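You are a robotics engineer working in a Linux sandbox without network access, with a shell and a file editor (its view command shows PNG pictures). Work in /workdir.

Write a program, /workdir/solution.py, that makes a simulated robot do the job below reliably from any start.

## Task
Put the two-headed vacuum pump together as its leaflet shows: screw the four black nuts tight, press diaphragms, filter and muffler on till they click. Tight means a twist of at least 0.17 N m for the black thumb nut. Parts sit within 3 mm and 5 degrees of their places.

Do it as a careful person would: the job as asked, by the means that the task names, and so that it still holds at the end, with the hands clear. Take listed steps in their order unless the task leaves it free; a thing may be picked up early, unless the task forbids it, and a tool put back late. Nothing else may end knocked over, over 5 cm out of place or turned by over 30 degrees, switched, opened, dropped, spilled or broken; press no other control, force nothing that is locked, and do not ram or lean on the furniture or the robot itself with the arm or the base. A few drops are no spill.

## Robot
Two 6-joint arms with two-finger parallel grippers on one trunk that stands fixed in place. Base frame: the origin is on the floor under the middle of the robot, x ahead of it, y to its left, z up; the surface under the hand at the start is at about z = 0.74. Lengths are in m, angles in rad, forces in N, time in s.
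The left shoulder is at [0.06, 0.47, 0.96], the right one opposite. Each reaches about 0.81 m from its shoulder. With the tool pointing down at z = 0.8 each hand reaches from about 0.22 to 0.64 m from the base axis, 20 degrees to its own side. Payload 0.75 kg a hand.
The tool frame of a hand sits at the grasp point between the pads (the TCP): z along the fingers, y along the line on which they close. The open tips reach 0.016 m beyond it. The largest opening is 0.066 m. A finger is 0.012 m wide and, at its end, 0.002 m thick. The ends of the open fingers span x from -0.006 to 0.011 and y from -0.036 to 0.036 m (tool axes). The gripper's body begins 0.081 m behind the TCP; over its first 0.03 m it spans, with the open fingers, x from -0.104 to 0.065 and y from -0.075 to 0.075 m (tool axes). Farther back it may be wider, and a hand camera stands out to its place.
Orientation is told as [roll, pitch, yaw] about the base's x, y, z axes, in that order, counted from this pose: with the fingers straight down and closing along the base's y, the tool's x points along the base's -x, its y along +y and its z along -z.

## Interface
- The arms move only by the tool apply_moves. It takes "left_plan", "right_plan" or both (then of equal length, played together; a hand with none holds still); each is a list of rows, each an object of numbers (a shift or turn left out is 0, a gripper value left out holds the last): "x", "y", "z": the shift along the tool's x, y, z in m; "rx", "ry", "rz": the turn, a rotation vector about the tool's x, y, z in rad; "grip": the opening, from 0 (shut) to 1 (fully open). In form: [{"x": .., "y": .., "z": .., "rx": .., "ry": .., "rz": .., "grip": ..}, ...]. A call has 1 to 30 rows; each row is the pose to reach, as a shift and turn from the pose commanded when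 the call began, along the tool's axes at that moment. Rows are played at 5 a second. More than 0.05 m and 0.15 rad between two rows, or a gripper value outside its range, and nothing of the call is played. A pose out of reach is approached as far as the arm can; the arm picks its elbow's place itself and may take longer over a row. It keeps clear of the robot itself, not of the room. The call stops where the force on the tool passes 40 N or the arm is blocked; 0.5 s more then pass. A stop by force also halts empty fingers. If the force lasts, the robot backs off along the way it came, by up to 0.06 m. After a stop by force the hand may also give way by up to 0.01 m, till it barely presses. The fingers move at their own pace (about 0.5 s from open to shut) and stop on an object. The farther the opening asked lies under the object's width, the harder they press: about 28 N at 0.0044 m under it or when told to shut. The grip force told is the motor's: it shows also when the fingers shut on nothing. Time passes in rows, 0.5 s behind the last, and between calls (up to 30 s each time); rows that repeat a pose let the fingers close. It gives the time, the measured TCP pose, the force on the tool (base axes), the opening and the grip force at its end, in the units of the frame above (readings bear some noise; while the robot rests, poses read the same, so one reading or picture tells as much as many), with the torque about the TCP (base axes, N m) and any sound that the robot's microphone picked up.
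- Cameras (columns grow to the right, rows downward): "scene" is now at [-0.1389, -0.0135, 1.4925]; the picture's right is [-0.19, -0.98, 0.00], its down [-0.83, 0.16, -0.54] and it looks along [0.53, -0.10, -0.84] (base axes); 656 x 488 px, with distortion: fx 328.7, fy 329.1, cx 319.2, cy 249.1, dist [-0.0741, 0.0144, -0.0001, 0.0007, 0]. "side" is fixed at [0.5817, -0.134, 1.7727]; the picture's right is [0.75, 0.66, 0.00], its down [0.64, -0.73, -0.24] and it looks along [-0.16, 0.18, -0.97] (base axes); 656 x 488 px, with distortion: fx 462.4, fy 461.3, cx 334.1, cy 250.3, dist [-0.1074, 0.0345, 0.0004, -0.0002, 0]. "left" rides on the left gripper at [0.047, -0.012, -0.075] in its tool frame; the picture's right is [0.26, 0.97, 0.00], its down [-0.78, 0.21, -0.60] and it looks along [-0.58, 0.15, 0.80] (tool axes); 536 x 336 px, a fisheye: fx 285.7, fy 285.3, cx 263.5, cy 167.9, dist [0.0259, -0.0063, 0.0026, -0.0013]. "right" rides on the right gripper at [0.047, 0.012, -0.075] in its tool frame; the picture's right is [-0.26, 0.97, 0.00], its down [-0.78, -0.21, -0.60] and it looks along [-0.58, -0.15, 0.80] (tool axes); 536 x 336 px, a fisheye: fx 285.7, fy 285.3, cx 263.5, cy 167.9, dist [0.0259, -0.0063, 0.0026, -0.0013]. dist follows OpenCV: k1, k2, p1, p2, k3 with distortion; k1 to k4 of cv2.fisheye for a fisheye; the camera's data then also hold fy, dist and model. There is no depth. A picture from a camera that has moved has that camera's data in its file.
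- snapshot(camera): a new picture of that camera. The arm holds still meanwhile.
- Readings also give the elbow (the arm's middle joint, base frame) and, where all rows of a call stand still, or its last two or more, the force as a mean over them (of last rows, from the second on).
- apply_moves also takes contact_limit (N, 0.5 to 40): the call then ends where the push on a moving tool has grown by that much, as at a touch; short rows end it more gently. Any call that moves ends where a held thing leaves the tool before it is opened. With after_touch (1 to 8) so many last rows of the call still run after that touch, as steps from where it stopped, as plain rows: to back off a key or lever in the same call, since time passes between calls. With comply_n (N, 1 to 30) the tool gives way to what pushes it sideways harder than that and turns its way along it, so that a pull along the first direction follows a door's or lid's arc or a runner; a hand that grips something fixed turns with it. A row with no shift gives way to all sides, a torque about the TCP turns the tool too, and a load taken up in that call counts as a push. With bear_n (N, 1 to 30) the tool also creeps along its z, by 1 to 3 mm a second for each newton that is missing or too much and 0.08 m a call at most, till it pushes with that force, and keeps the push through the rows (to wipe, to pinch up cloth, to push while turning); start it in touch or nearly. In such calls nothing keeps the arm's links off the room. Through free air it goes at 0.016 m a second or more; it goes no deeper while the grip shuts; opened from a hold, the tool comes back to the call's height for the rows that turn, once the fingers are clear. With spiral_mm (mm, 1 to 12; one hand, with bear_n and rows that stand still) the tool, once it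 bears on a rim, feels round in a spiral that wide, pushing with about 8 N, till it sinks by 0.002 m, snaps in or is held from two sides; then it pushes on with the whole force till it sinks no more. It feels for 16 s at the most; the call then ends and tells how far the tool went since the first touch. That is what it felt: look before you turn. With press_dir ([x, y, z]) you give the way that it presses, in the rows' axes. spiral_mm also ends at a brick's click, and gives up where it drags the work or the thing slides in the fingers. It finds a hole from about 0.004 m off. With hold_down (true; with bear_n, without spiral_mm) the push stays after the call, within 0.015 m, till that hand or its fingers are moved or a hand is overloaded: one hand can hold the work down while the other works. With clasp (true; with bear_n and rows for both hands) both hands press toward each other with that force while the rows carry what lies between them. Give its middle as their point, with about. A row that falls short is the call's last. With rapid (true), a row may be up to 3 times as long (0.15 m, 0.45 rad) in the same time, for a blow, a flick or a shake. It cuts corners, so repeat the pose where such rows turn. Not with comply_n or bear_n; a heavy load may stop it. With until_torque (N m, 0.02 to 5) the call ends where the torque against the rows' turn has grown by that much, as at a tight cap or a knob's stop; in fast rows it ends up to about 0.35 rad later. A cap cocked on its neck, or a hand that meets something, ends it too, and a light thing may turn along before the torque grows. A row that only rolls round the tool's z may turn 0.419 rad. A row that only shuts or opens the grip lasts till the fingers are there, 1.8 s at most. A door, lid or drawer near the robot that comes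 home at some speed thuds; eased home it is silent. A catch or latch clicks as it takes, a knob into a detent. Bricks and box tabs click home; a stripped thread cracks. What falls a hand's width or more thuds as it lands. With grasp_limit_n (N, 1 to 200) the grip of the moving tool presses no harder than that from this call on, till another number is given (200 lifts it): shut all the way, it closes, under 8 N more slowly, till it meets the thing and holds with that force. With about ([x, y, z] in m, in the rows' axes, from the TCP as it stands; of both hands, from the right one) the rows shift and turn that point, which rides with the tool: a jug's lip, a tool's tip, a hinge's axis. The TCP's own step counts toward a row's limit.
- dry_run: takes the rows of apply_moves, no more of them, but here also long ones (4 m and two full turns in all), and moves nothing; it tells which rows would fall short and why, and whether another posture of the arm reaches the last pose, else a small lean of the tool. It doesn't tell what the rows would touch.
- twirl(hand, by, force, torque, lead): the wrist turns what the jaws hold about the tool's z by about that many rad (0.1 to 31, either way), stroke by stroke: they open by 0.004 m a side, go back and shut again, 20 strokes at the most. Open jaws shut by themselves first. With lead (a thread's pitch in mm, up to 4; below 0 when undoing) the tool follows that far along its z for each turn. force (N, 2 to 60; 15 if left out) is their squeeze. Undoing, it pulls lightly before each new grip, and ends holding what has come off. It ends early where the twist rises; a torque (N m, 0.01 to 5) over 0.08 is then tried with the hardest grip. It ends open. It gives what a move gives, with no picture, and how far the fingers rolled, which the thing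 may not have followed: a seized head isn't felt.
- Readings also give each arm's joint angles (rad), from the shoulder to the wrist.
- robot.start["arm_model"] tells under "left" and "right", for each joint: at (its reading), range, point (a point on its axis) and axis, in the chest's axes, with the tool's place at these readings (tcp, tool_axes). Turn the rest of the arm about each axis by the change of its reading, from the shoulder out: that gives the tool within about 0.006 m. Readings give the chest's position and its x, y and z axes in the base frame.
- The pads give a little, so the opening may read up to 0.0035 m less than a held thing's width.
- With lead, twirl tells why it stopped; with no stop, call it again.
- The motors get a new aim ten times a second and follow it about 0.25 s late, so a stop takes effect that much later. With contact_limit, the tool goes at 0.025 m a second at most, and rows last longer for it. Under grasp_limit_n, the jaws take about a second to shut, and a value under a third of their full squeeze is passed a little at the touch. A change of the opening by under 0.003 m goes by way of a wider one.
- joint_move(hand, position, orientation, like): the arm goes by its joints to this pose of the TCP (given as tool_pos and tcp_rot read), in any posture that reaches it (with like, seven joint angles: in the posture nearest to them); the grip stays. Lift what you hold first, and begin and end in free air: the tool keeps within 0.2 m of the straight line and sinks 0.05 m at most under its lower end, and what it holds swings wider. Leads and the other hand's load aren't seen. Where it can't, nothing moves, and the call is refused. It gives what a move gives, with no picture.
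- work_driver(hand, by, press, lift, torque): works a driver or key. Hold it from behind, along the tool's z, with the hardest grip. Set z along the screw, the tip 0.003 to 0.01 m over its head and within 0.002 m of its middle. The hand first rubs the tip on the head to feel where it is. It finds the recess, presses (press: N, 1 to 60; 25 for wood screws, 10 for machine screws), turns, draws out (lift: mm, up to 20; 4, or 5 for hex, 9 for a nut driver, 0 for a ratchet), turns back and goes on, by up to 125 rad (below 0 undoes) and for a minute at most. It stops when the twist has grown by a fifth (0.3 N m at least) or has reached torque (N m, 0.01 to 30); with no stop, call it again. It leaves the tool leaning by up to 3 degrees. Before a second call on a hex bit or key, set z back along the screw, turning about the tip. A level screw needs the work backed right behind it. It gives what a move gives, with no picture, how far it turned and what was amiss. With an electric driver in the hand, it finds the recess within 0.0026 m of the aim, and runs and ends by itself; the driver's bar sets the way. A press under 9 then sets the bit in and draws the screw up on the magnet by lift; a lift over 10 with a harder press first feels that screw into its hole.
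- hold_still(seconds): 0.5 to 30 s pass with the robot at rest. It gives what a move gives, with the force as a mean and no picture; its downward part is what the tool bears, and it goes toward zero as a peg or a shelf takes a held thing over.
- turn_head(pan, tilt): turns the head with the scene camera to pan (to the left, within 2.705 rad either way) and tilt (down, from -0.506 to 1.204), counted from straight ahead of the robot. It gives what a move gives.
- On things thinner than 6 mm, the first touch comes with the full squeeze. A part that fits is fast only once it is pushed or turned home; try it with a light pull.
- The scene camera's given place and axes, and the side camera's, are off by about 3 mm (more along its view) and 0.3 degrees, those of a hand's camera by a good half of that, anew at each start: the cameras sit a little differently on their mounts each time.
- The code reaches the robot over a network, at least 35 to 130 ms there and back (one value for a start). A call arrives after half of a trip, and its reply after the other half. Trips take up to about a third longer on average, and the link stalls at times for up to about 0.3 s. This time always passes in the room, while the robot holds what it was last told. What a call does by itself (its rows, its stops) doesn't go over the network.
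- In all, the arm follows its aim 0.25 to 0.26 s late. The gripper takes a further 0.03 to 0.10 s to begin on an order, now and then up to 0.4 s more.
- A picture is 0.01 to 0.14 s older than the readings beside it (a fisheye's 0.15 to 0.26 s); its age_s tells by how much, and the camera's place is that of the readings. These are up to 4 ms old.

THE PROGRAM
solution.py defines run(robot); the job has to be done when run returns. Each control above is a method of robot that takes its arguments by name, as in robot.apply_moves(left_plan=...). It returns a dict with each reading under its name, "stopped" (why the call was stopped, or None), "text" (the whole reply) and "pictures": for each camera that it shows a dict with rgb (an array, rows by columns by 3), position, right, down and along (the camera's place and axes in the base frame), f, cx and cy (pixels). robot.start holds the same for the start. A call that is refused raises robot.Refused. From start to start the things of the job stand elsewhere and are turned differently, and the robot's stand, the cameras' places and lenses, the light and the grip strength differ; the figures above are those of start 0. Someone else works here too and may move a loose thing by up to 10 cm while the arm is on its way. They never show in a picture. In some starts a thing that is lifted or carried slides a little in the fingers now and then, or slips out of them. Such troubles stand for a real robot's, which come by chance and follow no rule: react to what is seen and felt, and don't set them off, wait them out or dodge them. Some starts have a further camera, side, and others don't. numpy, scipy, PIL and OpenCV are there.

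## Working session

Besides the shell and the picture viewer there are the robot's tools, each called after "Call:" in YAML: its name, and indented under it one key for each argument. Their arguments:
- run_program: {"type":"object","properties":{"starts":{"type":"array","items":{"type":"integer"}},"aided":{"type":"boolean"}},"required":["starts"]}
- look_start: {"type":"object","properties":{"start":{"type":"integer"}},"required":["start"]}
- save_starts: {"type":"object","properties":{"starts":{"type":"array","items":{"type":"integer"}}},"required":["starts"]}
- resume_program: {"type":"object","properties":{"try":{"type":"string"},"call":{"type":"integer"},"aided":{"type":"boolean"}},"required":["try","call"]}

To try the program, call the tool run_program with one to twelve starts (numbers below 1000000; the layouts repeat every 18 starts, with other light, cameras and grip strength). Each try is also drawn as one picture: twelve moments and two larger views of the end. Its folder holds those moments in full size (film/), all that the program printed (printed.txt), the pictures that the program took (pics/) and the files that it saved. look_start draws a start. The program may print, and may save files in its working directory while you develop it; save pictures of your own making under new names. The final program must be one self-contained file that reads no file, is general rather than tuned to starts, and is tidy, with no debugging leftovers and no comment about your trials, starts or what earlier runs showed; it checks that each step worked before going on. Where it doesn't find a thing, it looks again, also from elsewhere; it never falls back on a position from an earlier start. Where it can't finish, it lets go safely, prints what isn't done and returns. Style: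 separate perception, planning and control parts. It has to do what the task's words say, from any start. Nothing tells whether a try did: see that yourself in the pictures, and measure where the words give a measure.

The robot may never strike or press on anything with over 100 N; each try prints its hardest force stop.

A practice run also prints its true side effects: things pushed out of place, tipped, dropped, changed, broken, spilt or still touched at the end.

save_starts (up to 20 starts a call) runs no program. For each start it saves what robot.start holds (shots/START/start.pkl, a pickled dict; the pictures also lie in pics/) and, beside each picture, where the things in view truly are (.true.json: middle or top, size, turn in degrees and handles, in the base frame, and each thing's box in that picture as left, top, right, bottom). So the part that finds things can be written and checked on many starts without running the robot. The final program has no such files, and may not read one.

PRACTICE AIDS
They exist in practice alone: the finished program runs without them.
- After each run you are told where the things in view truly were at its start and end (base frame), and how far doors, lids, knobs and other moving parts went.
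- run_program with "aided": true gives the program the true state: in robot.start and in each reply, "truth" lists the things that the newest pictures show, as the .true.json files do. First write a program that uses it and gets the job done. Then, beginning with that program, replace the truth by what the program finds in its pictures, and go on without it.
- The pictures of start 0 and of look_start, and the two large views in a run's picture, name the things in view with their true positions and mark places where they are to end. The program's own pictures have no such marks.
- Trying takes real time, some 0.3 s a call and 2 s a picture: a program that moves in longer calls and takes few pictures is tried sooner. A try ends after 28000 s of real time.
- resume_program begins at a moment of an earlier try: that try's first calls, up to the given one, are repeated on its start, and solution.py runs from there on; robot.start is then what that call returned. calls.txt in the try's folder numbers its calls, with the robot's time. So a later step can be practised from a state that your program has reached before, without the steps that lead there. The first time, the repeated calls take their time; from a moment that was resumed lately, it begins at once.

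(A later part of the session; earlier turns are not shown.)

```bash
cd /workdir; sed -n 1,290p src/d_perception.py
```

```text
# ======================================================================
# Perception
# ======================================================================

# How far a fit may move a part: one sigma of its three shifts and three turns.
GUESSED = np.array([8 * MM, 8 * MM, 0, 0, 0, 0.15])
LYING = np.array([2.5 * MM, 2.5 * MM, 0, 0, 0, 0.04])
STANDING = np.array([0.5 * MM, 0.5 * MM, 0, 0, 0, 0.003])
HELD = np.array([0.25 * MM, 0.25 * MM, 1.5 * MM, 0.007, 0.007, 0.015])
JOSTLED = np.array([0.5 * MM, 0.5 * MM, 1.5 * MM, 0.03, 0.03, 0.015])
THREADED = np.array([0.05 * MM, 0.05 * MM, 0.7 * MM, 0, 0, 0])
PLACED = np.array([0.5 * MM, 0.5 * MM, 2.0 * MM, 0.01, 0.01, 0.005])
FITTED = np.array([0.15 * MM, 0.15 * MM, 0, 0, 0, 0.002])

# How many pixels to either side an edge is sought, round by round.
WIDE, NARROW = (10, 6, 3, 2), (5, 3, 2)

# One finger, in the tool's axes from its pad: two convex pieces, and edges (from, to, outward, number of points).
FINGER_BLADE = np.array([[9, 0, 16.5], [-1, 0, 16.3], [9, 1.5, 16.3], [-20.5, 5, -43], [22, 5, -34.5],
                         [21, 24.5, -41.5], [-21, 22, -45], [-23, 9, -76], [-22, 22, -75]]) * MM
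FINGER_KNUCKLE = np.array([[16.5, 5, -32.5], [18.5, 24, -34], [21, 5.5, -40], [25.5, 28.5, -42], [23.5, 6, -46.5],
                           [28, 26, -50.5], [17, 7, -69], [21, 24, -74], [-20, 7, -75], [-20, 22, -75]]) * MM
FINGER_EDGES = (((-2.4, 0.3, 11.7), (-15.6, 3.7, -27.3), (-1, 0, 0), 20),
                ((9.4, 2.3, 13.7), (15.4, 12.1, -13.5), (1, 0, 0), 16),
                ((1.0, 0.0, 16.2), (8.0, 0.2, 16.7), (0, 0, 1), 4))


def finger_mask(lens, mount, opening, size, margin):
    """The pixels of a hand's picture that its fingers cover."""
    mask = np.zeros(size, np.uint8)
    share = np.linspace(0, 1, 5)[:, None, None]
    for corners in (FINGER_BLADE, FINGER_KNUCKLE):
        i, j = np.triu_indices(len(corners), 1)
        points = (corners[i] * share + corners[j] * (1 - share)).reshape(-1, 3) + [0, opening / 2, 0]
        for side in (1, -1):
            pixels = lens.project(mount.inv(points * [1, side, 1]))
            cv2.fillConvexPoly(mask, cv2.convexHull(np.round(pixels).astype(np.int32)), 1)
    return cv2.dilate(mask, cv2.getStructuringElement(cv2.MORPH_ELLIPSE, (2 * margin + 1,) * 2)) > 0


def sample(image, pixels):
    """The image's values at these pixels, interpolated."""
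    shape = pixels.shape[:-1]
    flat = pixels.reshape(-1, 2).astype(np.float32)
    count = len(flat)
    flat = np.vstack([flat, np.zeros((-count % 1024, 2), np.float32)]).reshape(-1, 1024, 2)
    values = cv2.remap(image, flat, None, cv2.INTER_LINEAR, borderMode=cv2.BORDER_REPLICATE)
    return values.reshape(-1, *image.shape[2:])[:count].reshape(shape + image.shape[2:])


def find_mount(pictures, mount, opening):
    """Where a hand's camera truly sits on the tool, from the outline of the dark, open fingers in its pictures."""
    lens = Lens(pictures[0])
    points, along, outward = np.hstack([
        (np.linspace(a, b, n) * MM + [0, opening / 2, 0], [np.subtract(b, a)] * n, [out] * n) * np.array([1, side, 1])
        for a, b, out, n in FINGER_EDGES for side in (1, -1)])
    images = [cv2.GaussianBlur(picture["rgb"].max(2).astype(np.float32), (0, 0), 0.8) for picture in pictures]
    for width, step, gap in ((7 * MM, 1 * MM, 3.0), (1 * MM, 0.2 * MM, 1.2)):
        pixels, ahead, outside = [lens.project(mount.inv(points + 1e-4 * unit(d))) for d in (0 * along, along, outward)]
        normal = unit(ahead - pixels)[:, ::-1] * [1, -1]
        normal *= gap * np.sign(np.sum((outside - pixels) * normal, 1, keepdims=True))
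        shifts = grid(*[(width, step)] * 3)
        pixels = lens.project(mount.inv(points - shifts[:, None]))
        score = sum(np.clip(sample(image, pixels + normal) - sample(image, pixels - normal), 0, 70).sum(1)
                    for image in images)
        mount = mount.shifted(shifts[score.argmax()])
    return mount


TONES = ("mat", "dark", "red", "blue", "sky", "brass", "light")
CHROMA = np.array([[0.274, 0.397], [0.335, 0.347], [0.56, 0.23], [0.19, 0.32], [0.18, 0.37], [0.45, 0.39]])
MAT, DARK, LIGHT = map(TONES.index, ("mat", "dark", "light"))
KIN = np.array([TONES.index({"light": "dark", "sky": "blue"}.get(name, name)) for name in TONES])


def tones_of(rgb):
    """Sorts balanced colours into the tones, by their shares of red and green and by their brightness."""
    total = rgb.sum(-1) + 1e-3
    tone = np.linalg.norm(rgb[..., None, :2] / total[..., None, None] - CHROMA, axis=-1).argmin(-1)
    tone[(tone == MAT) & (total < 220)] = DARK
    tone[(tone == DARK) & (total > 570)] = LIGHT
    return tone


class Body:
    """A frame with a pose in its parent (or in the room). spread is the covariance that the last fit left."""

    def __init__(self, pose, parent=None):
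        self.pose, self.parent, self.spread = pose, parent, np.zeros((6, 6))

    @property
    def place(self):
        return self.pose if self.parent is None else self.parent.place @ self.pose

    @property
    def lineage(self):
        return [self] + (self.parent.lineage if self.parent else [])

    def pixel_motion(self, motion, points):
        """How pixels move with this body's three shifts and three turns, given how they move with its points."""
        axes = self.parent.place.R if self.parent else np.eye(3)
        return np.concatenate([motion @ axes, np.cross((points - self.place.p)[:, None], motion) @ axes], -1)


class Camera(Body):
    """A camera. Its gain makes the green mat in the given picture come out in the mat's own colour."""

    def __init__(self, picture, pose, parent=None):
        super().__init__(pose, parent)
        rgb = picture["rgb"].reshape(-1, 3).astype(float)
        green = (rgb[:, 1] > 1.2 * rgb[:, 0]) & (rgb[:, 1] > 0.98 * rgb[:, 2]) & (rgb[:, 1] > 50)
        self.gain = PAINT["mat"] / np.median(rgb[green], 0) if green.mean() > 0.01 else np.ones(3)


class Item(Body):
    """A part. play is one sigma of each shift and turn (in the room's axes) by which a fit may move it.

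    edges and support tell how many of its edge points were last in view, and the share confirmed.
    """

    def __init__(self, kind, pose, play=LYING):
        super().__init__(pose)
        self.kind, self.shape, self.play = kind, kind.shape, play
        self.edges, self.support = 0, 0.0

    def attach(self, parent, play):
        self.pose, self.parent, self.play = (parent.place.inv @ self.place if parent else self.place), parent, play

    def slack(self):
        """A square root of the covariance that its play amounts to; a round part doesn't turn about its axis."""
        root = np.kron(np.eye(2), self.parent.place.R.T if self.parent else np.eye(3)) * self.play
        if not self.kind.period:
            root[3:] -= np.outer(self.pose.R[:, 2], self.pose.R[:, 2]) @ root[3:]
        return root


class View:
    """A picture, its camera, and the pixels that are blind."""

    def __init__(self, picture, camera, blind=None):
        self.rgb = picture["rgb"].astype(np.float32)
        self.smooth = cv2.GaussianBlur(self.rgb, (0, 0), 0.6)
        self.tones = tones_of(self.smooth * camera.gain)
        self.lens, self.camera = Lens(picture), camera
        self.clear = np.zeros(self.rgb.shape[:2], bool)
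        self.clear[2:-2, 2:-2] = True
        if blind is not None:
            self.clear &= ~blind

    @property
    def eye(self):
        return self.camera.place.p

    def project(self, points):
        return self.lens.project(self.camera.place.inv(points))

    def rays(self, pixels):
        return self.lens.rays(pixels) @ self.camera.place.R.T

    def index(self, pixels):
        x, y = np.round(pixels[..., 0]).astype(int), np.round(pixels[..., 1]).astype(int)
        return np.clip(y, 0, self.clear.shape[0] - 1), np.clip(x, 0, self.clear.shape[1] - 1)

    def shows(self, pixels):
        return self.clear[self.index(pixels)]

    def on_plane(self, pixels, height):
        rays, eye = self.rays(pixels), self.eye
        return eye + rays * ((height - eye[2]) / np.minimum(rays[..., 2], -0.05))[..., None]


def cast_scene(eye, items, rays, chord=0.0):
    """For rays from eye: the depth of the first hit, the item hit and the colour to expect."""
    depth, owner = np.full(len(rays), np.inf), np.full(len(rays), -1)
    colour = np.tile(PAINT["mat"], (len(rays), 1))
    for index, item in enumerate(items):
        pose = item.place
        towards = pose(item.shape.middle) - eye
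        near = np.flatnonzero(towards @ towards - (rays @ towards) ** 2 < item.shape.radius ** 2)
        if len(near):
            d, which, face = item.shape.cast(pose.inv(eye), rays[near] @ pose.R, chord)
            first = d < depth[near]
            hit = near[first]
            depth[hit], owner[hit] = d[first], index
            colour[hit] = item.shape.colours[which[first], face[first]]
    return depth, owner, colour


class Edges:
    """The points on the items' edges that the view should show, and the change of colour across each.

    Edges between two black faces are left out: they hardly show.
    """

    def __init__(self, view, items, pitch=4.0):
        eye = view.eye
        points, tangents, owner = [np.zeros((0, 3))], [np.zeros((0, 3))], [np.zeros(0, int)]
        for index, item in enumerate(items):
            pose = item.place
            spacing = pitch * np.linalg.norm(pose(item.shape.middle) - eye) / view.lens.focal[0]
            p, t = item.shape.outline(pose.inv(eye), spacing)
            points.append(pose(p))
            tangents.append(t @ pose.R.T)
            owner.append(np.full(len(p), index))
        points, tangents, owner = np.vstack(points), np.vstack(tangents), np.concatenate(owner)
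        pixels = view.project(points)
        ahead = unit(points - eye) @ view.camera.place.R[:, 2] > 0.3
        keep = np.flatnonzero(view.shows(pixels) & ahead)
        reach = np.linalg.norm(points[keep] - eye, axis=1)
        keep = keep[cast_scene(eye, items, unit(points[keep] - eye), 0.05 * MM)[0] > reach - 0.6 * MM]
        self.view, self.points, self.owner, self.pixels = view, points[keep], owner[keep], pixels[keep]
        self.along = unit(view.project(self.points + tangents[keep] * 1e-4) - self.pixels)
        self.normal = self.along[:, ::-1] * [1, -1]
        self.change = np.zeros((len(keep), 3))
        if len(keep):
            beside = np.vstack([self.pixels + 1.2 * self.normal, self.pixels - 1.2 * self.normal])
            colour = cast_scene(eye, items, view.rays(beside))[2]
            self.change = colour[:len(keep)] - colour[len(keep):]
            black = (colour.max(1) > PAINT["hole"].max()) & (colour.max(1) <= PAINT["black"].max())
            self.keep(~black.reshape(2, -1).all(0))

    def keep(self, chosen):
        for name in ("points", "owner", "pixels", "along", "normal", "change"):
            setattr(self, name, getattr(self, name)[chosen])

    def strength(self, gradient):
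        """How well colour gradients (point, candidate, rgb) across the edges agree with the expected change."""
        size = np.linalg.norm(self.change, axis=1)[:, None]
        signed = np.einsum("nkc,nc->nk", gradient, unit(self.change))
        plain = np.linalg.norm(gradient, axis=-1)
        return np.where(size > 110, np.maximum(signed, 0), np.maximum(signed, 0.7 * plain))

    def match(self, width):
        """The offset along each normal to the likeliest edge in the picture, and its weight."""
        if not len(self.owner):
            return np.zeros(0), np.zeros(0)
        steps = np.arange(-width - 1.0, width + 1.01, 0.5)
        line = self.pixels[:, None] + steps[None, :, None] * self.normal[:, None]
        profile = sum(sample(self.view.smooth, line + s * self.along[:, None]) for s in (-1.0, 0.0, 1.0)) / 3
        strength = self.strength(profile[:, 2:] - profile[:, :-2])
        left, mid, right, offsets = strength[:, :-2], strength[:, 1:-1], strength[:, 2:], steps[2:-2]
        peak = (mid >= left) & (mid > right) & (mid > 3.0) & self.view.shows(line[:, 2:-2])
        score = peak * np.sqrt(np.minimum(mid, 60)) * np.exp(-(offsets / width) ** 2)
        rows, best = np.arange(len(score)), score.argmax(1)
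        left, mid, right = left[rows, best], mid[rows, best], right[rows, best]
        offset = offsets[best] + 0.25 * (left - right) / np.minimum(left - 2 * mid + right, -1e-6)
        found = score[rows, best] > 0
        return np.where(found, offset, 0.0), found * np.minimum(mid / 20, 1.0)

    def motion(self, items, bodies):
        """How each pixel moves as each body moves: (point, 2, body, 6)."""
        view = self.view
        slope = np.stack([view.project(self.points + d) - self.pixels for d in np.eye(3) * 1e-5], -1) / 1e-5
        result = np.zeros((len(self.owner), 2, len(bodies), 6))
        for index, body in enumerate(bodies):
            sign = (np.array([body in item.lineage for item in items], int) - (body in view.camera.lineage))[self.owner]
            own = sign != 0
            result[own, :, index] = body.pixel_motion(slope[own], self.points[own]) * sign[own, None, None]
        return result


def fit(view, items, slacks, searches=(6, 3, 2)):
    """Adjusts bodies till the items' edges agree with the picture.

    slacks gives, for each body that may move, a square root of the covariance of its pose.
    searches: how many pixels to either side an edge is sought, round by round.
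    """
    bodies, roots = list(slacks), np.array(list(slacks.values()))
    starts, state = [body.pose for body in bodies], np.zeros(6 * len(bodies))
    for search in searches:
        edges = Edges(view, items)
        offset, weight = edges.match(search)
        slope = np.einsum("nu,nubk->nbk", edges.normal, edges.motion(items, bodies))
        slope = np.einsum("nbk,bkj->nbj", slope, roots).reshape(len(offset), len(state))
        step = np.zeros(len(state))
        for width in np.geomspace(search * 0.7, max(0.5, search * 0.2), 5):
            w = weight / (1 + ((offset - slope @ step) / width) ** 2) ** 2
            spread = np.linalg.inv(slope.T @ (slope * w[:, None]) + np.eye(len(state)))
            step = spread @ (slope.T @ (w * offset) - state)
        state += step
        for index, (body, root) in enumerate(zip(bodies, roots)):
            own = slice(6 * index, 6 * index + 6)
            body.pose, body.spread = starts[index].moved(root @ state[own]), root @ spread[own, own] @ root.T
    confirmed = (weight > 0.2) & (np.abs(offset - slope @ step) < 1.0)
    for index, item in enumerate(items):
        item.edges = int((edges.owner == index).sum())
        item.support = confirmed[edges.owner == index].mean() if item.edges else 0.0
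```

```bash
cd /workdir; sed -n 291,521p src/d_perception.py
```

```text
def refit(view, items, item, steps):
    """Fits one part anew from each of these steps (in the room's axes); keeps a fit that is clearly better."""
    close = [other for other in items if np.linalg.norm(other.place.p - item.place.p) < 0.15]
    start, axes = item.pose, np.kron(np.eye(2), item.parent.place.R if item.parent else np.eye(3))
    fits = [(max(0.5, item.support + 0.1), start, item.support)]
    for step in steps:
        item.pose = start.moved(step @ axes)
        fit(view, close, {item: 2 * item.slack()}, (5, 3, 2))
        fits.append((item.support * (item.edges > 10) - 5 * np.linalg.norm(step[:3]), item.pose, item.support))
    _, item.pose, item.support = max(fits, key=lambda each: each[0])


def scan(view, items, body, steps):
    """Tries these steps on a body and keeps the one with which the edges agree best."""
    edges = Edges(view, items, 6.0)
    moving = np.flatnonzero(np.abs(edges.motion(items, [body])).sum((1, 2, 3)) > 0)
    if len(moving) < 6:
        return
    edges.keep(moving[::max(1, len(moving) // 250)])
    pixels = edges.pixels[:, None] + np.einsum("nuk,sk->nsu", edges.motion(items, [body])[:, :, 0], steps)
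    soft, across = cv2.GaussianBlur(view.rgb, (0, 0), 1.3), 1.5 * edges.normal[:, None]
    strength = edges.strength(sample(soft, pixels + across) - sample(soft, pixels - across))
    score = np.where(view.shows(pixels), np.sqrt(np.minimum(strength, 70)), 2.0).sum(0)
    body.pose = body.pose.moved(steps[score.argmax()])


def grid(*ranges):
    """All combinations of values; each range is (half its width, its step)."""
    axes = [np.arange(-round(width / step), round(width / step) + 1) * step for width, step in ranges]
    return np.stack(np.meshgrid(*axes, indexing="ij"), -1).reshape(-1, len(ranges))


def sweep_aim(view, items, body, angle):
    """Finds the aim of the camera that this body carries, when it may be off by this angle."""
    turns = grid((angle, 0.009), (angle, 0.009), (angle * 0.6, 0.035)) @ view.camera.place.R.T
    scan(view, items, body, np.hstack([np.cross(view.eye - body.pose.p, turns), turns]))


class Likeness:
    """How far a picture bears out an item's colours.

    seen: the share of it, and of the pixels round it, that should show. inside: how well it has its colours there.
    around: the share of the pixels round it that don't have its tone. ground: the share of them that show the mat.
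    """

    def __init__(self, view, item, items):
        self.seen = self.inside = self.around = self.ground = 0.0
        shape, eye, size = item.shape, view.eye, np.array(view.clear.shape[::-1])
        if unit(item.place(shape.middle) - eye) @ view.camera.place.R[:, 2] < 0.5:
            return
        corners = view.project(item.place(shape.middle + grid(*[(1, 1)] * 3) * (shape.high - shape.low) / 2))
        low, high = np.maximum(corners.min(0), -80), np.minimum(corners.max(0), size + 80)
        if np.any(high <= low):
            return
        step = int(np.sqrt(np.prod(high - low) / 2500)) + 1
        lattice = np.stack(np.meshgrid(*[np.arange(int(a) - 4 * step, b + 4 * step, step) for a, b in zip(low, high)]))
        pixels = lattice.reshape(2, -1).T
        rays = view.rays(pixels)
        depth, _, colour = cast_scene(eye, [item], rays)
        free = view.shows(pixels) & (cast_scene(eye, [i for i in items if i is not item], rays)[0] >= depth)
        own = np.isfinite(depth)
        near, far = [cv2.dilate(own.reshape(lattice.shape[1:]).astype(np.uint8), np.ones((n, n))).ravel() > 0
                     for n in (3, 7)]
        if np.sum(own & free) * step ** 2 >= 25:
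            blurred = cv2.GaussianBlur(colour.reshape(*lattice.shape[1:], 3), (0, 0), 1.2 / step).reshape(-1, 3)
            found, ring = KIN[view.tones[view.index(pixels)]], far & ~near
            right = (found == KIN[tones_of(colour)]) | ((found == KIN[tones_of(blurred)]) & (found != MAT))
            self.seen = np.mean(free[own | ring])
            self.inside = np.mean(np.where(right, 1.0, 0.4 * (found != MAT))[own & free])
            beside = np.append(found[ring & free], MAT)
            self.around, self.ground = np.mean(beside != KIN[TONES.index(item.kind.tone)]), np.mean(beside == MAT)

    @property
    def merit(self):
        return self.inside * self.around


def patches(view, chosen, height):
    """The patches of the chosen pixels, laid out at a height: (middle, length, heading) of each."""
    mask = cv2.morphologyEx(chosen.astype(np.uint8), cv2.MORPH_OPEN, np.ones((2, 2)))
    contours, tree = cv2.findContours(mask, cv2.RETR_CCOMP, cv2.CHAIN_APPROX_NONE)
    found = []
    for number, contour in enumerate(contours):
        if len(contour) > 7 and tree[0, number, 3] < 0:
            middle, sides, angle = cv2.minAreaRect(view.on_plane(contour[:, 0] - 0.5, height)[:, :2].astype(np.float32))
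            found.append((np.array(middle), max(sides), np.radians(angle + 90 * (sides[1] > sides[0]))))
    return found


def unexplained(view, items):
    """The pixels that show neither the mat nor a known item."""
    strange, covered = (view.tones != MAT) & view.clear, np.zeros(view.clear.shape, np.uint8)
    rows, columns = np.nonzero(strange)
    if len(rows):
        covered[rows, columns] = cast_scene(view.eye, items, view.rays(np.column_stack([columns, rows])))[1] >= 0
    return strange & ~cv2.dilate(covered, np.ones((5, 5))).astype(bool)


def guesses(view, kind, strange):
    """Poses at which a part of this kind may be lying."""
    def toned(*names):
        return patches(view, strange & np.isin(view.tones, list(map(TONES.index, names))), TABLE + kind.mark)

    if kind is DRIVE:
        reds, blues = [[middle for middle, length, _ in toned(*names) if 0.02 < length < 0.1]
                       for names in (("red", "brass"), ("blue", "sky"))]
        return [level([*(red + blue) / 2, TABLE], np.arctan2(red[0] - blue[0], blue[1] - red[1])) @ Pose([0.05, 0, 0])
                for red in reds for blue in blues if abs(np.linalg.norm(red - blue) - 2 * BLOCK_Y * MM) < 0.02]
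    deep, wide, height = kind.shape.high - kind.shape.low
    size, across = max(deep, wide), np.pi / 2 * (wide > deep)
    found = toned(kind.tone) + patches(view, strange, TABLE + min(kind.mark, height / 2))
    return [level([*middle, TABLE], heading + across + extra) for middle, length, heading in found
            for extra in ((0, np.pi) if kind.period > np.pi else (0,))
            if 0.45 * size < length < 1.25 * size + 2.5 * height]


def detect(view, kind, poses, items):
    """The part of this kind that the picture shows best near one of these poses, or None."""
    best, best_merit = None, 0.0
    for pose in poses:
        item = Item(kind, pose, GUESSED)
        close = [other for other in items if np.linalg.norm(other.place.p - pose.p) < 0.3]
        if Likeness(view, item, close).merit < 0.45:
            continue
        fit(view, close + [item], {item: item.slack()}, (5, 3, 2, 2))
        like = Likeness(view, item, close)
        merit = like.merit + 0.2 * item.support + 0.3 * like.ground
        plain = like.seen > 0.7 and like.inside > 0.57 and like.around > 0.8 and like.ground > 0.45
        if plain and item.support > 0.6 and merit > best_merit:
            best, best_merit = item, merit
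    return best


class Bench:
    """What is known of the parts, kept up from picture to picture. The drive is the landmark for all else."""

    def __init__(self):
        self.items, self.drive, self.origin = [], None, None
        self.overview, self.open_ground = None, None

    def others(self, item):
        return [other for other in self.items if other is not item]

    def loose(self, kinds=PARTS):
        return [item for item in self.items if item.kind in kinds and item.parent is None]

    def missing(self, doubtful=()):
        counted = [item.kind for item in self.items if item not in doubtful]
        return [kind for kind in (DRIVE,) + PARTS if counted.count(kind) < kind.count]

    def backing(self):
        """The share of the edges of the drive, and of what is fitted to it, that the last picture confirmed."""
        pump = [item for item in self.items if self.drive in item.lineage]
        return (sum(item.support * item.edges for item in pump) + 30) / (sum(item.edges for item in pump) + 40)

    @property
    def astray(self):
        return self.backing() < 0.45 and self.drive.parent is None

    def track(self, view, carrier, root, searches):
        """Fits the parts and the camera's carrier to a picture; root is the slack of that carrier.

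        Where the pump is poorly borne out, a wider search is tried as well, and the better fit is kept.
        """
        before, results = {body: body.pose for body in self.items + [carrier]}, []
        for slack, widths in ((root, searches), (2 * root, WIDE)):
            for body, pose in before.items():
                body.pose = pose
            fit(view, self.items, {carrier: slack, **{item: item.slack() for item in self.items}}, widths)
            results.append((self.backing() - 0.05 * len(results), {body: dict(vars(body)) for body in before}))
            if self.backing() > 0.6:
                break
        for body, state in max(results, key=lambda result: result[0])[1].items():
            vars(body).update(state)
        for item in self.items:
            if item.support < 0.45 or item.edges < 10:
                item.pose = before[item]

    def seek_drive(self, view, reach, angle):
        """Seeks the drive this far round its known place, and keeps a place that the picture bears out clearly."""
        drive, before, backing = self.drive, self.drive.pose, self.backing()
        for share in (1.0, 0.3):
            steps = grid(*[(share * reach, share * reach / 12)] * 2, (share * angle, share * angle / 6))
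            scan(view, self.items, drive, np.insert(steps, [2, 2, 2], 0.0, 1))
        fit(view, self.items, {drive: np.diag(GUESSED)})
        if self.backing() < max(0.6, backing + 0.2):
            drive.pose = before
            fit(view, self.items, {drive: np.zeros((6, 6))}, (2,))

    def review(self, view):
        """Forgets the loose parts that the picture shows to be gone; looks for missing and doubtful ones."""
        for item in self.loose():
            if item.support < 0.7:
                like = Likeness(view, item, self.items)
                if like.seen > 0.75 and (like.inside < 0.5 or max(like.around, item.support) < 0.4):
                    self.items.remove(item)
        doubtful = [item for item in self.loose() if item.edges > 15 and item.support < 0.45]
        strange = None
        for kind in self.missing(doubtful):
            while kind in self.missing(doubtful) and (self.drive or kind is DRIVE):
                known = [item for item in self.items if item not in doubtful]
                strange = unexplained(view, known) if strange is None else strange
                item = detect(view, kind, list(filter(self.within, guesses(view, kind, strange))), known)
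                if item is None:
                    break
                self.add(item, doubtful)
                strange = None

    def add(self, item, doubtful):
        """Takes in a newly found part, in the stead of any in its place, and of doubtful ones that are one too many."""
        item.play = STANDING if item.kind is DRIVE else LYING
        if item.kind is DRIVE:
            self.drive, self.origin = item, item.pose
        for other in sorted(self.loose(), key=lambda other: span(other.place, item.place)):
            overlap = min(a.shape.distance(a.place.inv(b.place.p + MM * UP)) for a, b in ((item, other), (other, item)))
            surplus = other.kind is item.kind and other in doubtful and item.kind not in self.missing()
            if overlap < 5 * MM or surplus:
                self.items.remove(other)
        self.items.append(item)

    def within(self, pose):
        """Whether a place belongs to this kit's part of the bench."""
        return 0.2 < pose.p[0] < 0.9 and abs(pose.p[1] - (self.drive.pose.p[1] if self.drive else 0.0)) < 0.44

    def map_ground(self, view):
        """Keeps, from a picture of the whole bench, where nothing but the mat and the known parts are."""
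        other = cv2.morphologyEx(unexplained(view, self.items).astype(np.uint8), cv2.MORPH_OPEN, np.ones((2, 2)))
        self.overview, self.open_ground = view, view.clear & (other == 0)

    def on_mat(self, points):
        return self.open_ground[self.overview.index(self.overview.project(points))].all(-1)
```

```bash
cd /workdir; cat src/e_planning.py
```

```text
# ======================================================================
# Planning
# ======================================================================

JOINTS = [0, 1, 3, 4, 5, 6]  # the third of an arm's seven readings stays at zero
WRIST_TO_TCP = 0.2
EASY_REACH = 0.575
DROOP, HOVER = 13 * MM, 20 * MM
HOOK_HEIGHT, HOOK_PITCH = 6 * MM, 0.12
RELAY_COST, STROKE_COST, HARD = 6.0, 5.0, 19.0
PAD, HEEL = np.array([4.0, 0.0, 14.0]) * MM, np.array([9.0, 0.0, 16.4]) * MM
TILTS = np.radians(np.r_[8:48:4, 48:61:3])


class ArmModel:
    """An arm's kinematics, and a running estimate of how far its tool truly lies from where it is read.

    That offset is taken as linear in errors of the joints, of the tool's mount and of the base, and in sag;
    a last term holds what is left, and fades as the hand moves on.
    """
    LEFTOVER = np.array([0.7 * MM] * 3 + [0.004] * 3)

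    def __init__(self, start, side):
        model, chest = start["arm_model"][side], np.array(start["chest position"])
        self.zero, self.limits = np.array(model["at"])[JOINTS], np.array(model["range"])[JOINTS]
        self.points, self.axes = np.array(model["point"])[JOINTS] + chest, unit(np.array(model["axis"])[JOINTS])
        self.home = Pose(model["tcp"] + chest, orthonormal(np.array(model["tool_axes"]).T))
        self.shoulder = self.points[1]
        sigma = np.r_[[0.04] * 6, [0.03] * 4, [3 * MM] * 3, [0.01] * 3, [8 * MM] * 3, [0.015] * 3, self.LEFTOVER]
        self.errors, self.doubt = np.zeros(len(sigma)), np.diag(sigma ** 2)
        for q in ([0.3, 0.8, 0.8, 0, 1.1, 0], [0.8, 0.5, 1.2, 0, 1.4, 0.7], [0.8, 0.9, 0.7, 0, 1.0, 0]):
            shift = self.terms(*self.forward(np.array(q)))[:3]
            gain = self.doubt @ shift.T @ np.linalg.inv(shift @ self.doubt @ shift.T + np.eye(3) * (12 * MM) ** 2)
            self.doubt -= gain @ shift @ self.doubt

    def forward(self, q):
        """The tool's pose as it would be read, and the Jacobian."""
        R, t, axes, points = np.eye(3), np.zeros(3), np.empty((6, 3)), np.empty((6, 3))
        for i, (axis, point) in enumerate(zip(self.axes, self.points)):
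            axes[i], points[i] = R @ axis, R @ point + t
            R = R @ turn(axis * (q[i] - self.zero[i]))
            t = points[i] - R @ point
        pose = Pose(t, R) @ self.home
        return pose, np.vstack([np.cross(axes, pose.p - points).T, axes.T])

    @staticmethod
    def terms(pose, jacobian):
        sag = jacobian[:, 1:5] * jacobian[2, 1:5] * [1, 1, 4, 4]
        return np.hstack([jacobian, sag, np.kron(np.eye(2), pose.R), np.eye(6), np.eye(6)])

    def offset(self, q):
        """The step from the read pose to the true one, and its covariance."""
        terms = self.terms(*self.forward(q))
        return terms @ self.errors, terms @ self.doubt @ terms.T

    def learn(self, q, offset, spread):
        """Takes over what a picture has told of the offset."""
        terms = self.terms(*self.forward(q))
        before = terms @ self.doubt @ terms.T
        gain = self.doubt @ terms.T @ np.linalg.inv(before)
        self.errors = self.errors + gain @ (offset - terms @ self.errors)
        self.doubt = self.doubt - gain @ (before - spread) @ gain.T

    def fade(self, travel):
        kept = np.r_[np.ones(len(self.errors) - 6), [np.exp(-travel / 0.12)] * 6]
        self.errors = self.errors * kept
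        self.doubt = self.doubt * np.outer(kept, kept)
        self.doubt[-6:, -6:] += np.diag((1 - kept[-6:] ** 2) * self.LEFTOVER ** 2 + (0.12 * self.LEFTOVER) ** 2)

    def heading(self, point):
        return np.arctan2(point[1] - self.shoulder[1], point[0] - self.shoulder[0])

    def stretch(self, pose):
        return np.linalg.norm(pose.p - WRIST_TO_TCP * pose.R[:, 2] - self.shoulder)

    def drawn_in(self, pose):
        """This pose, leant as far as it takes to bring it within reach."""
        excess = max(0.0, self.stretch(pose) - EASY_REACH - 0.008)
        return pose.swung(pose.p, unit(np.cross(pose.R[:, 2], pose.p - self.shoulder)) * excess / WRIST_TO_TCP)

    def passage(self, start, end, pitch):
        """The poses, about this far apart, that the tool passes as the joints swing from start to end; or None."""
        a, b = self.solve(start), self.solve(end)
        if a is None or b is None:
            return None
        count = int(max(span(start, end) / pitch, np.abs(b - a).max() / 0.08)) + 3
        return [self.forward(q)[0].moved(self.offset(q)[0]) for q in np.linspace(a, b, count)[1:-1]]

    def solve(self, target, guess=None, true=True):
        """The joint readings that put the tool at this pose (true, or as read) with elbow and wrist bent; or None."""
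        if self.stretch(target) > 0.63:
            return None
        if guess is None:
            swing = (self.heading(target.p) - self.heading(self.home.p)) * self.axes[0, 2]
            guess = [self.zero[0] + swing, 0.7, 1.0, 0.0, 1.1, 0.0]
        q = np.array(guess, float)
        for _ in range(25):
            pose, jacobian = self.forward(q)
            miss = (pose.moved(self.terms(pose, jacobian) @ self.errors) if true else pose).step_to(target)
            if np.abs(miss).max() < 2e-5:
                q[5] = wrap(q[5])
                return q if np.all((q > self.limits[:, 0]) & (q < self.limits[:, 1])) else None
            step = np.linalg.solve(jacobian.T @ jacobian + 1e-6 * np.eye(6), jacobian.T @ miss)
            q += step * min(1.0, 0.5 / np.abs(step).max())
            q[2], q[4] = max(q[2], 0.35), max(q[4], 0.1)
        return None

    def strain(self, target):
        """A cost for how awkward this pose is to the arm; infinite out of reach."""
        q = self.solve(target)
        if q is None:
            return np.inf
        stretch = self.stretch(self.forward(q)[0])
        excess = np.array([(stretch - EASY_REACH) / 0.01, (q[1] - self.limits[1, 1] + 0.08) / 0.03,
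                           (abs(q[3]) - 1.1) / 0.25, (0.6 - q[4]) / 0.2])
        return np.inf if excess.max() > 1.75 else np.sum(np.maximum(excess, 0) ** 2)


def box_points(x, y, z, pitch):
    """Points over the faces of a box (mm)."""
    cells = np.stack(np.meshgrid(*[np.linspace(a, b, int((b - a) / pitch) + 2) for a, b in (x, y, z)]), -1)
    cells = cells.reshape(-1, 3)
    return cells[np.any((cells == cells.min(0)) | (cells == cells.max(0)), 1)] * MM


def hull_points(shape, pitch):
    """Points over the faces of the box round a shape, this many mm apart."""
    return box_points(*zip(shape.low / MM, shape.high / MM), pitch)


def finger_points():
    """Points over one finger, in the tool's axes from its pad."""
    slices = []
    for back in np.r_[0:36:3, 36:97:6]:
        x = (max(-23, -1 - 0.34 * back), 9 + 0.25 * back if back < 50 else 28)
        slices.append(box_points(x, (0, min(28, 2.2 + 0.36 * back)), (16.4 - back, 16.4 - back), 4))
    return np.unique(np.vstack(slices), axis=0)


FINGER = finger_points()
HAND_BODY = np.vstack([box_points((-22, 22), (-75, 75), (-106, -81), 8), box_points((44, 66), (-24, 24), (-97, -77), 8),
                       box_points((-48, 22), (-22, 22), (-160, -106), 14),
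                       box_points((-104, -60), (-22, 22), (-150, -105), 12),
                       box_points((-30, 30), (-30, 30), (-240, -160), 20)])
TRUNK = Shape([box((-200, 215), (-700, 700), (0, 845), "black")])
ROBOT_BASE = Item(Kind("robot's base", TRUNK, 1, "dark", 0, 0), Pose())


def finger_pair(opening):
    finger = FINGER + [0, opening / 2, 0]
    return np.vstack([finger, finger * [1, -1, 1]])


def gaps(points, obstacles, reach):
    """The least distance of the points from each obstacle that they come within reach of."""
    found = []
    for item in obstacles + [ROBOT_BASE]:
        local = item.place.inv(points)
        near = np.all((local > item.shape.low - reach) & (local < item.shape.high + reach), 1)
        if near.any():
            found.append(item.shape.distance(local[near]).min())
    return found


def leeway(points, shift, obstacles, reach=0.02):
    """The least distance of the points from the obstacles while they are moved by shift, up to reach."""
    return min(gaps(np.vstack([points + share * shift for share in np.linspace(0, 1, 8)]), obstacles, reach) + [reach])


def crowding(tool, opening, obstacles):
    """A cost for how near the hand comes to other things; infinite where it would touch one."""
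    fingers, body = finger_pair(opening), tool(HAND_BODY)
    ends = fingers[:, 2] > 3 * MM
    spare = np.r_[np.array(gaps(tool(fingers[ends]), obstacles, 0.01)) - 0.8 * MM,
                  np.array(gaps(tool(fingers[~ends]), obstacles, 0.01)) - 2.5 * MM,
                  np.array(gaps(body, obstacles, 0.015) + [body[:, 2].min() - TABLE]) - 6 * MM]
    return np.inf if spare.min() < 0 else np.sum((np.maximum(0.0, 6 * MM - spare) / (3 * MM)) ** 2)


def grip_pose(hold, tilt, heading):
    """The tool's pose in the frame of a part that it holds, leaning by tilt and pointing along heading."""
    R = leaning((0, 0, 0), 0.0, tilt).R
    return level(hold.at, heading) @ Pose([-(R @ PAD)[0], 0, hold.tips - (R @ HEEL)[2]], R)


def backed_off(tool, distance):
    """The pose from which the hand comes to this one: above it and a little behind."""
    return tool.shifted(distance * unit(UP - tool.R[:, 2]))


def lean_cost(tilt, on_drive=False):
    """On the drive a steep lean costs more: the hand's camera then sees little of it."""
    return (tilt / 0.25) ** 2 + on_drive * (max(0.0, tilt - 0.7) / 0.045) ** 2


class Site:
    """A place at which an arm is to take a part up or put it down, with room to lift it by rise."""

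    def __init__(self, model, pose, obstacles, rise=0.03):
        self.model, self.pose, self.rise = model, pose, rise
        self.obstacles = [item for item in obstacles if np.linalg.norm(item.place.p - pose.p) < 0.35]
        self.known = {}

    def cost(self, tool, opening):
        """How awkward it is to stand at this pose with the fingers open, and to come and go."""
        lifted = tool.shifted(self.rise * UP)
        if max(self.model.stretch(tool), self.model.stretch(lifted)) > EASY_REACH + 0.04:
            return np.inf
        cost = 0.0
        for term in (lambda: self.model.strain(tool), lambda: crowding(tool, opening, self.obstacles),
                     lambda: self.model.strain(lifted),
                     lambda: crowding(backed_off(tool, 0.015), opening, self.obstacles)):
            if np.isfinite(cost):
                cost += term()
        return cost

    def options(self, hold, tilt):
        """The cost of each heading (in the part's frame) along which the hand can hold the part here."""
        if (hold, tilt) not in self.known:
            aside = wrap(hold.headings + self.pose.yaw - self.model.heading(self.pose.p))
            costs = {heading: 0.6 * angle ** 2 + self.cost(self.pose @ grip_pose(hold, tilt, heading), hold.opening)
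                     for heading, angle in zip(hold.headings, aside) if abs(angle) < 1.4 or len(aside) == 2}
            self.known[hold, tilt] = {heading: cost for heading, cost in costs.items() if np.isfinite(cost)}
        return self.known[hold, tilt]

    def effort(self, hold):
        """The least cost of holding the part here, the lean's included."""
        least = np.inf
        for tilt in TILTS:
            if lean_cost(tilt) < least - 1:
                least = min([least] + [lean_cost(tilt) + cost for cost in self.options(hold, tilt).values()])
        return least


class Transfer:
    """One carry of a part by one arm: the hold, the tool's pose in the part's frame, and where it is let go."""

    def __init__(self, cost, item, model, hold, grip, goal):
        self.cost, self.item, self.model, self.hold, self.grip = cost, item, model, hold, grip
        self.origin, self.goal = item.place, goal

    @property
    def is_relay(self):
        return self.goal.p[2] < TABLE + 0.01


def cheapest(plans):
    return min(filter(None, plans), key=lambda plan: plan.cost, default=None)


def plan_transfer(item, hold, source, goal):
    """The best way to carry a part from one site to another with this hold, or None."""
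    best = None
    sites = sorted((source, goal), key=lambda site: -len(site.known))
    for tilt in TILTS:
        least = lean_cost(tilt, goal.pose.p[2] > TABLE + 0.03) + 8 * (hold is not item.kind.holds[0])
        if best and best.cost < least + 1:
            break
        if all(site.options(hold, tilt) for site in sites):
            for take, take_cost in source.options(hold, tilt).items():
                for give, give_cost in goal.options(hold, tilt).items():
                    cost = least + take_cost + give_cost
                    if (give == take or not item.kind.period) and (not best or cost < best.cost):
                        best = Transfer(cost, item, source.model, hold, grip_pose(hold, tilt, take),
                                        goal.pose @ level((0, 0, 0), give - take))
    return best


class Sweep(Site):
    """A site from which the held part is drawn along by pull."""

    def __init__(self, model, pose, obstacles, pull):
        super().__init__(model, pose, obstacles, HOVER)
        self.pull = pull

    def cost(self, tool, opening):
        cost = super().cost(tool, opening)
        if np.isinf(cost):
            return cost
        way = [tool.shifted(share * self.pull) for share in (0.3, 0.6, 1.0)]
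        return cost + self.model.strain(way[-1]) + max(crowding(each, opening, self.obstacles) for each in way)


class Raking(Transfer):
    """A carry of the link pipe, whose far elbow is set down behind a part as a hook and draws it along by pull."""

    def __init__(self, carry, part, pull):
        super().__init__(carry.cost, carry.item, carry.model, carry.hold, carry.grip, carry.goal)
        self.part, self.pull, self.hook = part, pull, -carry.hold.at


def plan_raking(source, pipe, part, pull, obstacles):
    """The best way for the arm of this site to take the pipe up there and to draw a part along by pull, or None."""
    back = np.arange(0.01, 0.09, MM)[:, None] * -unit(pull)
    behind = back[np.argmax(part.shape.distance(back @ part.place.R + MM * UP) > 12 * MM)]
    hook, pull = part.place.p + behind + HOOK_HEIGHT * UP, pull + 0.015 * unit(pull)
    others, carries = [other for other in obstacles if other is not part], []
    for hold in BY_ELBOW:
        side = np.sign(hold.at[1])
        for heading in source.model.heading(hook) + np.radians(np.arange(-60, 61, 10)):
            pose = level(hook, heading + side * np.pi / 2) @ Pose(R=turn([side * HOOK_PITCH, 0, 0])) @ Pose(hold.at)
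            if leeway(pose(hull_points(pipe.shape, 5)), pull, others) > 3 * MM:
                carries.append(plan_transfer(pipe, hold, source, Sweep(source.model, pose, others, pull)))
    return cheapest(carries) and Raking(cheapest(carries), part, pull)


def likenesses(kind, pose):
    """The poses that are as good as this one to a part of this kind."""
    return [pose, pose @ level((0, 0, 0), np.pi)] if kind.period == np.pi else [pose]


def free_spots(bench, item, models, shunned=None):
    """Poses with room to lay a part down, away from the shunned part; the handiest for these arms first."""
    size = (item.shape.high - item.shape.low)[:2] / (2 * MM)
    outline = box_points((-size[0] - 12, size[0] + 12), (-size[1] - 12, size[1] + 12), (0, 0), 12)
    places = np.pad(grid((0.15, 0.015), (0.32, 0.02)), ((0, 0), (0, 1))) + [0.46, 0.0, TABLE]
    if shunned:
        places = places[np.linalg.norm(places - shunned.place.p, axis=1) > 0.2]
    far = sum(np.maximum(0, np.linalg.norm((places - model.shoulder)[:, :2], axis=1) - 0.55) ** 2 for model in models)
    handiness = far / 0.04 ** 2 + np.linalg.norm(places - item.place.p, axis=1) / 0.15
    spots = []
    for yaw in (np.radians([0, -25, 25, -50, 50, -75, 75]) if item.kind.period else [0.0]):
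        points = places[:, None] + level((0, 0, 0), yaw)(outline)
        room = np.min([other.shape.distance(other.place.inv(points + 5 * MM * UP)).min(1)
                       - 0.03 * (other is bench.drive) for other in bench.others(item)], 0)
        cost = handiness + np.maximum(0, 0.02 - room) / 0.005 + 2 * yaw ** 2
        spots += [(cost[i], level(places[i], yaw)) for i in np.flatnonzero((room > 0) & bench.on_mat(points))]
    return [pose for _, pose in sorted(spots, key=lambda spot: spot[0])]


def elbow_room(drive_pose, place, shoulder):
    """How far the drive keeps, on average, from the last stretch of a hand's way to a place."""
    lane = place + np.linspace(0, 0.06, 7)[:, None] * unit((shoulder - place) * LEVEL) + 0.02 * UP
    return DRIVE.shape.distance(drive_pose.inv(lane)).mean()


class Errand:
    """The ways in which the arms can bring a loose part to a seat."""

    def __init__(self, bench, item, seat, models):
        self.bench, self.item, self.models, self.obstacles = bench, item, models, bench.others(item)
        self.sources = [Site(model, item.place, self.obstacles) for model in models]
        self.goals = [Site(model, pose, self.obstacles, seat.mouth + HOVER - 6 * MM)
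                      for model in models for pose in likenesses(item.kind, bench.drive.pose @ seat.pose)]

    def direct(self):
        """The carry straight to the seat, or None."""
        return cheapest(plan_transfer(self.item, self.item.kind.holds[0], source, goal)
                        for source in self.sources for goal in self.goals if source.model is goal.model)

    def relay(self, shunned=None):
        """The carry to a spot on the mat from which the part can go on; its cost counts both carries."""
        item, main, relays = self.item, self.item.kind.holds[0], []
        takers = [(source, hold) for source in self.sources for hold in item.kind.holds if source.effort(hold) < np.inf]
        goals = sorted([goal for goal in self.goals if goal.effort(main) < np.inf], key=lambda goal: goal.effort(main))
        if not takers or not goals:
            return None
        taker = min(takers, key=lambda pair: pair[0].effort(pair[1]))[0]
        for spot in free_spots(self.bench, item, {taker.model, goals[0].model}, shunned)[:80]:
            second = cheapest(plan_transfer(item, main, Site(goal.model, spot, self.obstacles), goal) for goal in goals)
            first = second and cheapest(plan_transfer(item, hold, source, Site(source.model, pose, self.obstacles))
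                                        for source, hold in takers for pose in likenesses(item.kind, spot))
            if first:
                first.cost += second.cost + RELAY_COST
                relays.append(first)
            if len(relays) == 5:
                break
        return cheapest(relays)

    def effort(self, obstacles):
        """How hard the part would be to take up among these obstacles."""
        return min(Site(source.model, source.pose, obstacles).effort(hold)
                   for source in self.sources for hold in self.item.kind.holds)

    def drive_shift(self):
        """Where the drive would leave the most room beside the part, without touching another."""
        drive, place = self.bench.drive, self.item.place.p
        shoulder = min((model.shoulder for model in self.models), key=lambda p: np.linalg.norm(p - place))
        foot = box_points(*zip(drive.shape.low[:2] / MM, drive.shape.high[:2] / MM), (3, 3), 8)
        best, best_worth = drive.pose, -np.inf
        for shift in grid((0.04, 0.005), (0.04, 0.005)):
            pose = self.bench.origin.shifted([*shift, 0])
            if np.hypot(*shift) < 0.041 and shift[0] <= 0:
                room = np.clip(gaps(pose(foot), self.bench.loose(), 0.04) + [0.04], 0, 0.04)
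                worth = elbow_room(pose, place, shoulder) + 0.5 * shift[0] - 0.3 * np.sum(0.04 - room)
                if room.min() > 4 * MM and worth > best_worth:
                    best, best_worth = pose, worth
        return best

    def raking(self):
        """The raking that brings a part from beyond the hands' reach to where they have room; or None."""
        bench, item, pulls = self.bench, self.item, []
        pipe = next((other for other in bench.loose([PIPE]) if other is not item), None)
        points = item.place(hull_points(item.shape, 8))
        for pull in np.pad(grid((0.06, 0.015), (0.14, 0.02)), ((0, 0), (0, 1))) if pipe else ():
            room, place = leeway(points + 0.3 * pull, 0.7 * pull, self.obstacles), item.place.p + pull
            for model in self.models if room > 3 * MM and np.linalg.norm(pull) > 0.03 else ():
                beyond = max(0.0, np.linalg.norm((place - model.shoulder) * LEVEL) - 0.68)
                worth = min(elbow_room(bench.drive.pose, place, model.shoulder), 0.05) - beyond + 0.5 * room
                pulls.append((worth - 0.1 * np.linalg.norm(pull), model, pull))
        sources = {model: Site(model, pipe.place, bench.others(pipe)) for model in self.models if pipe}
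        plans = (plan_raking(sources[model], pipe, item, pull, bench.others(pipe))
                 for _, model, pull in sorted(pulls, key=lambda each: -each[0])[:16])
        return next(filter(None, plans), None)

    def shifting(self):
        """The slide of the drive that makes room beside the part, or None."""
        drive, loose, goal = self.bench.drive, self.bench.loose(), self.drive_shift()
        return cheapest(plan_transfer(drive, hold, Site(model, drive.pose, loose), Site(model, goal, loose))
                        for model in self.models for hold in BY_BLOCK if span(drive.pose, goal) > 8 * MM)

    def clearing(self):
        """The carry of a neighbour, or the slide of the drive, that makes the part easier to take up; or None."""
        bench, drive = self.bench, self.bench.drive
        gains = {other: self.effort([each for each in self.obstacles if each is not other]) for other in bench.loose()
                 if 0 < np.linalg.norm(other.place.p - self.item.place.p) < 0.17}
        gains[drive] = self.effort([each for each in self.obstacles if drive not in each.lineage]
                                   + [Item(DRIVE, self.drive_shift())])
        other = min(gains, key=gains.get)
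        if gains[other] >= self.effort(self.obstacles) - RELAY_COST:
            return None
        if other is drive:
            return self.shifting()
        return Errand(bench, other, nearest_seat(bench, other), self.models).relay(self.item)


def nearest_seat(bench, item):
    return min((seat for seat in SEATS if seat.kind is item.kind),
               key=lambda seat: np.linalg.norm(bench.drive.pose(seat.pose.p) - item.place.p))


def plan_fetch(bench, item, seat, models, detour=False):
    """The next carry that helps a loose part to its seat: there, to a handier spot, or of something in its way."""
    errand = Errand(bench, item, seat, models)
    plan = (detour and errand.relay()) or errand.direct()
    if not plan or plan.cost > 2 * RELAY_COST:
        plan = cheapest([plan, errand.relay()])
    if not plan or (plan.cost > HARD and errand.effort(errand.obstacles) > 0.8 * HARD):
        plan = errand.clearing() or plan
    return plan or errand.raking() or errand.shifting()


def plan_push(bench, item, touch, models):
    """The best way to set the closed fingertips on a spot of a fitted part, or None."""
    sites = [Site(model, level(item.place.p, item.place.yaw), bench.others(item), 0.015) for model in models]
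    return cheapest(plan_transfer(item, touch, site, site) for site in sites)


class Strokes:
    """How an arm turns a nut: leaning by tilt, it swings clockwise from the heading first to the heading last."""

    def __init__(self, model, tilt, first, last):
        self.model, self.grip, self.first, self.last = model, grip_pose(NUT.holds[0], tilt, 0.0), first, last
        self.width = first - last
        self.cost = 2.5 * tilt - self.width

    def needed(self, height):
        """How many strokes surely bring a nut down by this height; each may lose turn as the pads find its flats."""
        return int(2 * np.pi * height / PITCH / max(self.width - 0.33, self.width / 2)) + 1

    def tool_at(self, nut, heading):
        return level(nut.place.p, heading) @ self.grip


def plan_strokes(bench, nut, seat, models):
    """The widest and most upright strokes with which a hand can turn this nut all the way down, or None."""
    hold, headings, plans = NUT.holds[0], np.radians(np.arange(-72, 73, 4)), []
    for model in models:
        pose = level(bench.drive.pose(seat.pose.p), model.heading(nut.place.p))
        site = Site(model, pose, bench.others(nut), THREAD)
        for tilt in TILTS[:9]:
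            tools = [pose @ grip_pose(hold, tilt, heading) for heading in headings]
            easy = np.r_[False, [site.cost(tool, hold.opening) < STROKE_COST for tool in tools], False]
            plans += [Strokes(model, tilt, pose.yaw + headings[high - 1], pose.yaw + headings[low])
                      for low, high in np.flatnonzero(np.diff(easy)).reshape(-1, 2) if high - low > 5]
    return cheapest(plans)


def plan_route(model, start, end, opening, load, obstacles):
    """The poses over start and over end between which the hand can swing by its joints, as low as there is room.

    load is the part that it carries, or None. Room is kept below, since the arm sags and a load may slide.
    """
    points = np.vstack([finger_pair(opening), HAND_BODY])[::2]
    if load:
        points = np.vstack([points, load.pose(hull_points(load.shape, 5))])

    def raised(tool, height):
        rise = max(0.0, height - tool(points)[:, 2].min())
        return model.drawn_in(tool.shifted(rise * UP - 0.25 * rise * unit(tool.R[:, 2] * LEVEL)))

    def room(tool):
        return min(gaps(np.vstack([tool(points), tool(points) - DROOP * UP]), obstacles, 8 * MM) + [8 * MM])

    margin = np.clip(min(room(start), room(end)) - MM, 3 * MM, 6 * MM)
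    for height in TABLE + np.arange(0.025 if load else 0.055, 0.17, 0.01):
        way = raised(start, height), raised(end, height)
        passage = model.passage(*way, 8 * MM)
        if passage and all(tool(points)[:, 2].min() > TABLE + 0.02 and room(tool) > margin for tool in passage):
            break
    return way
```

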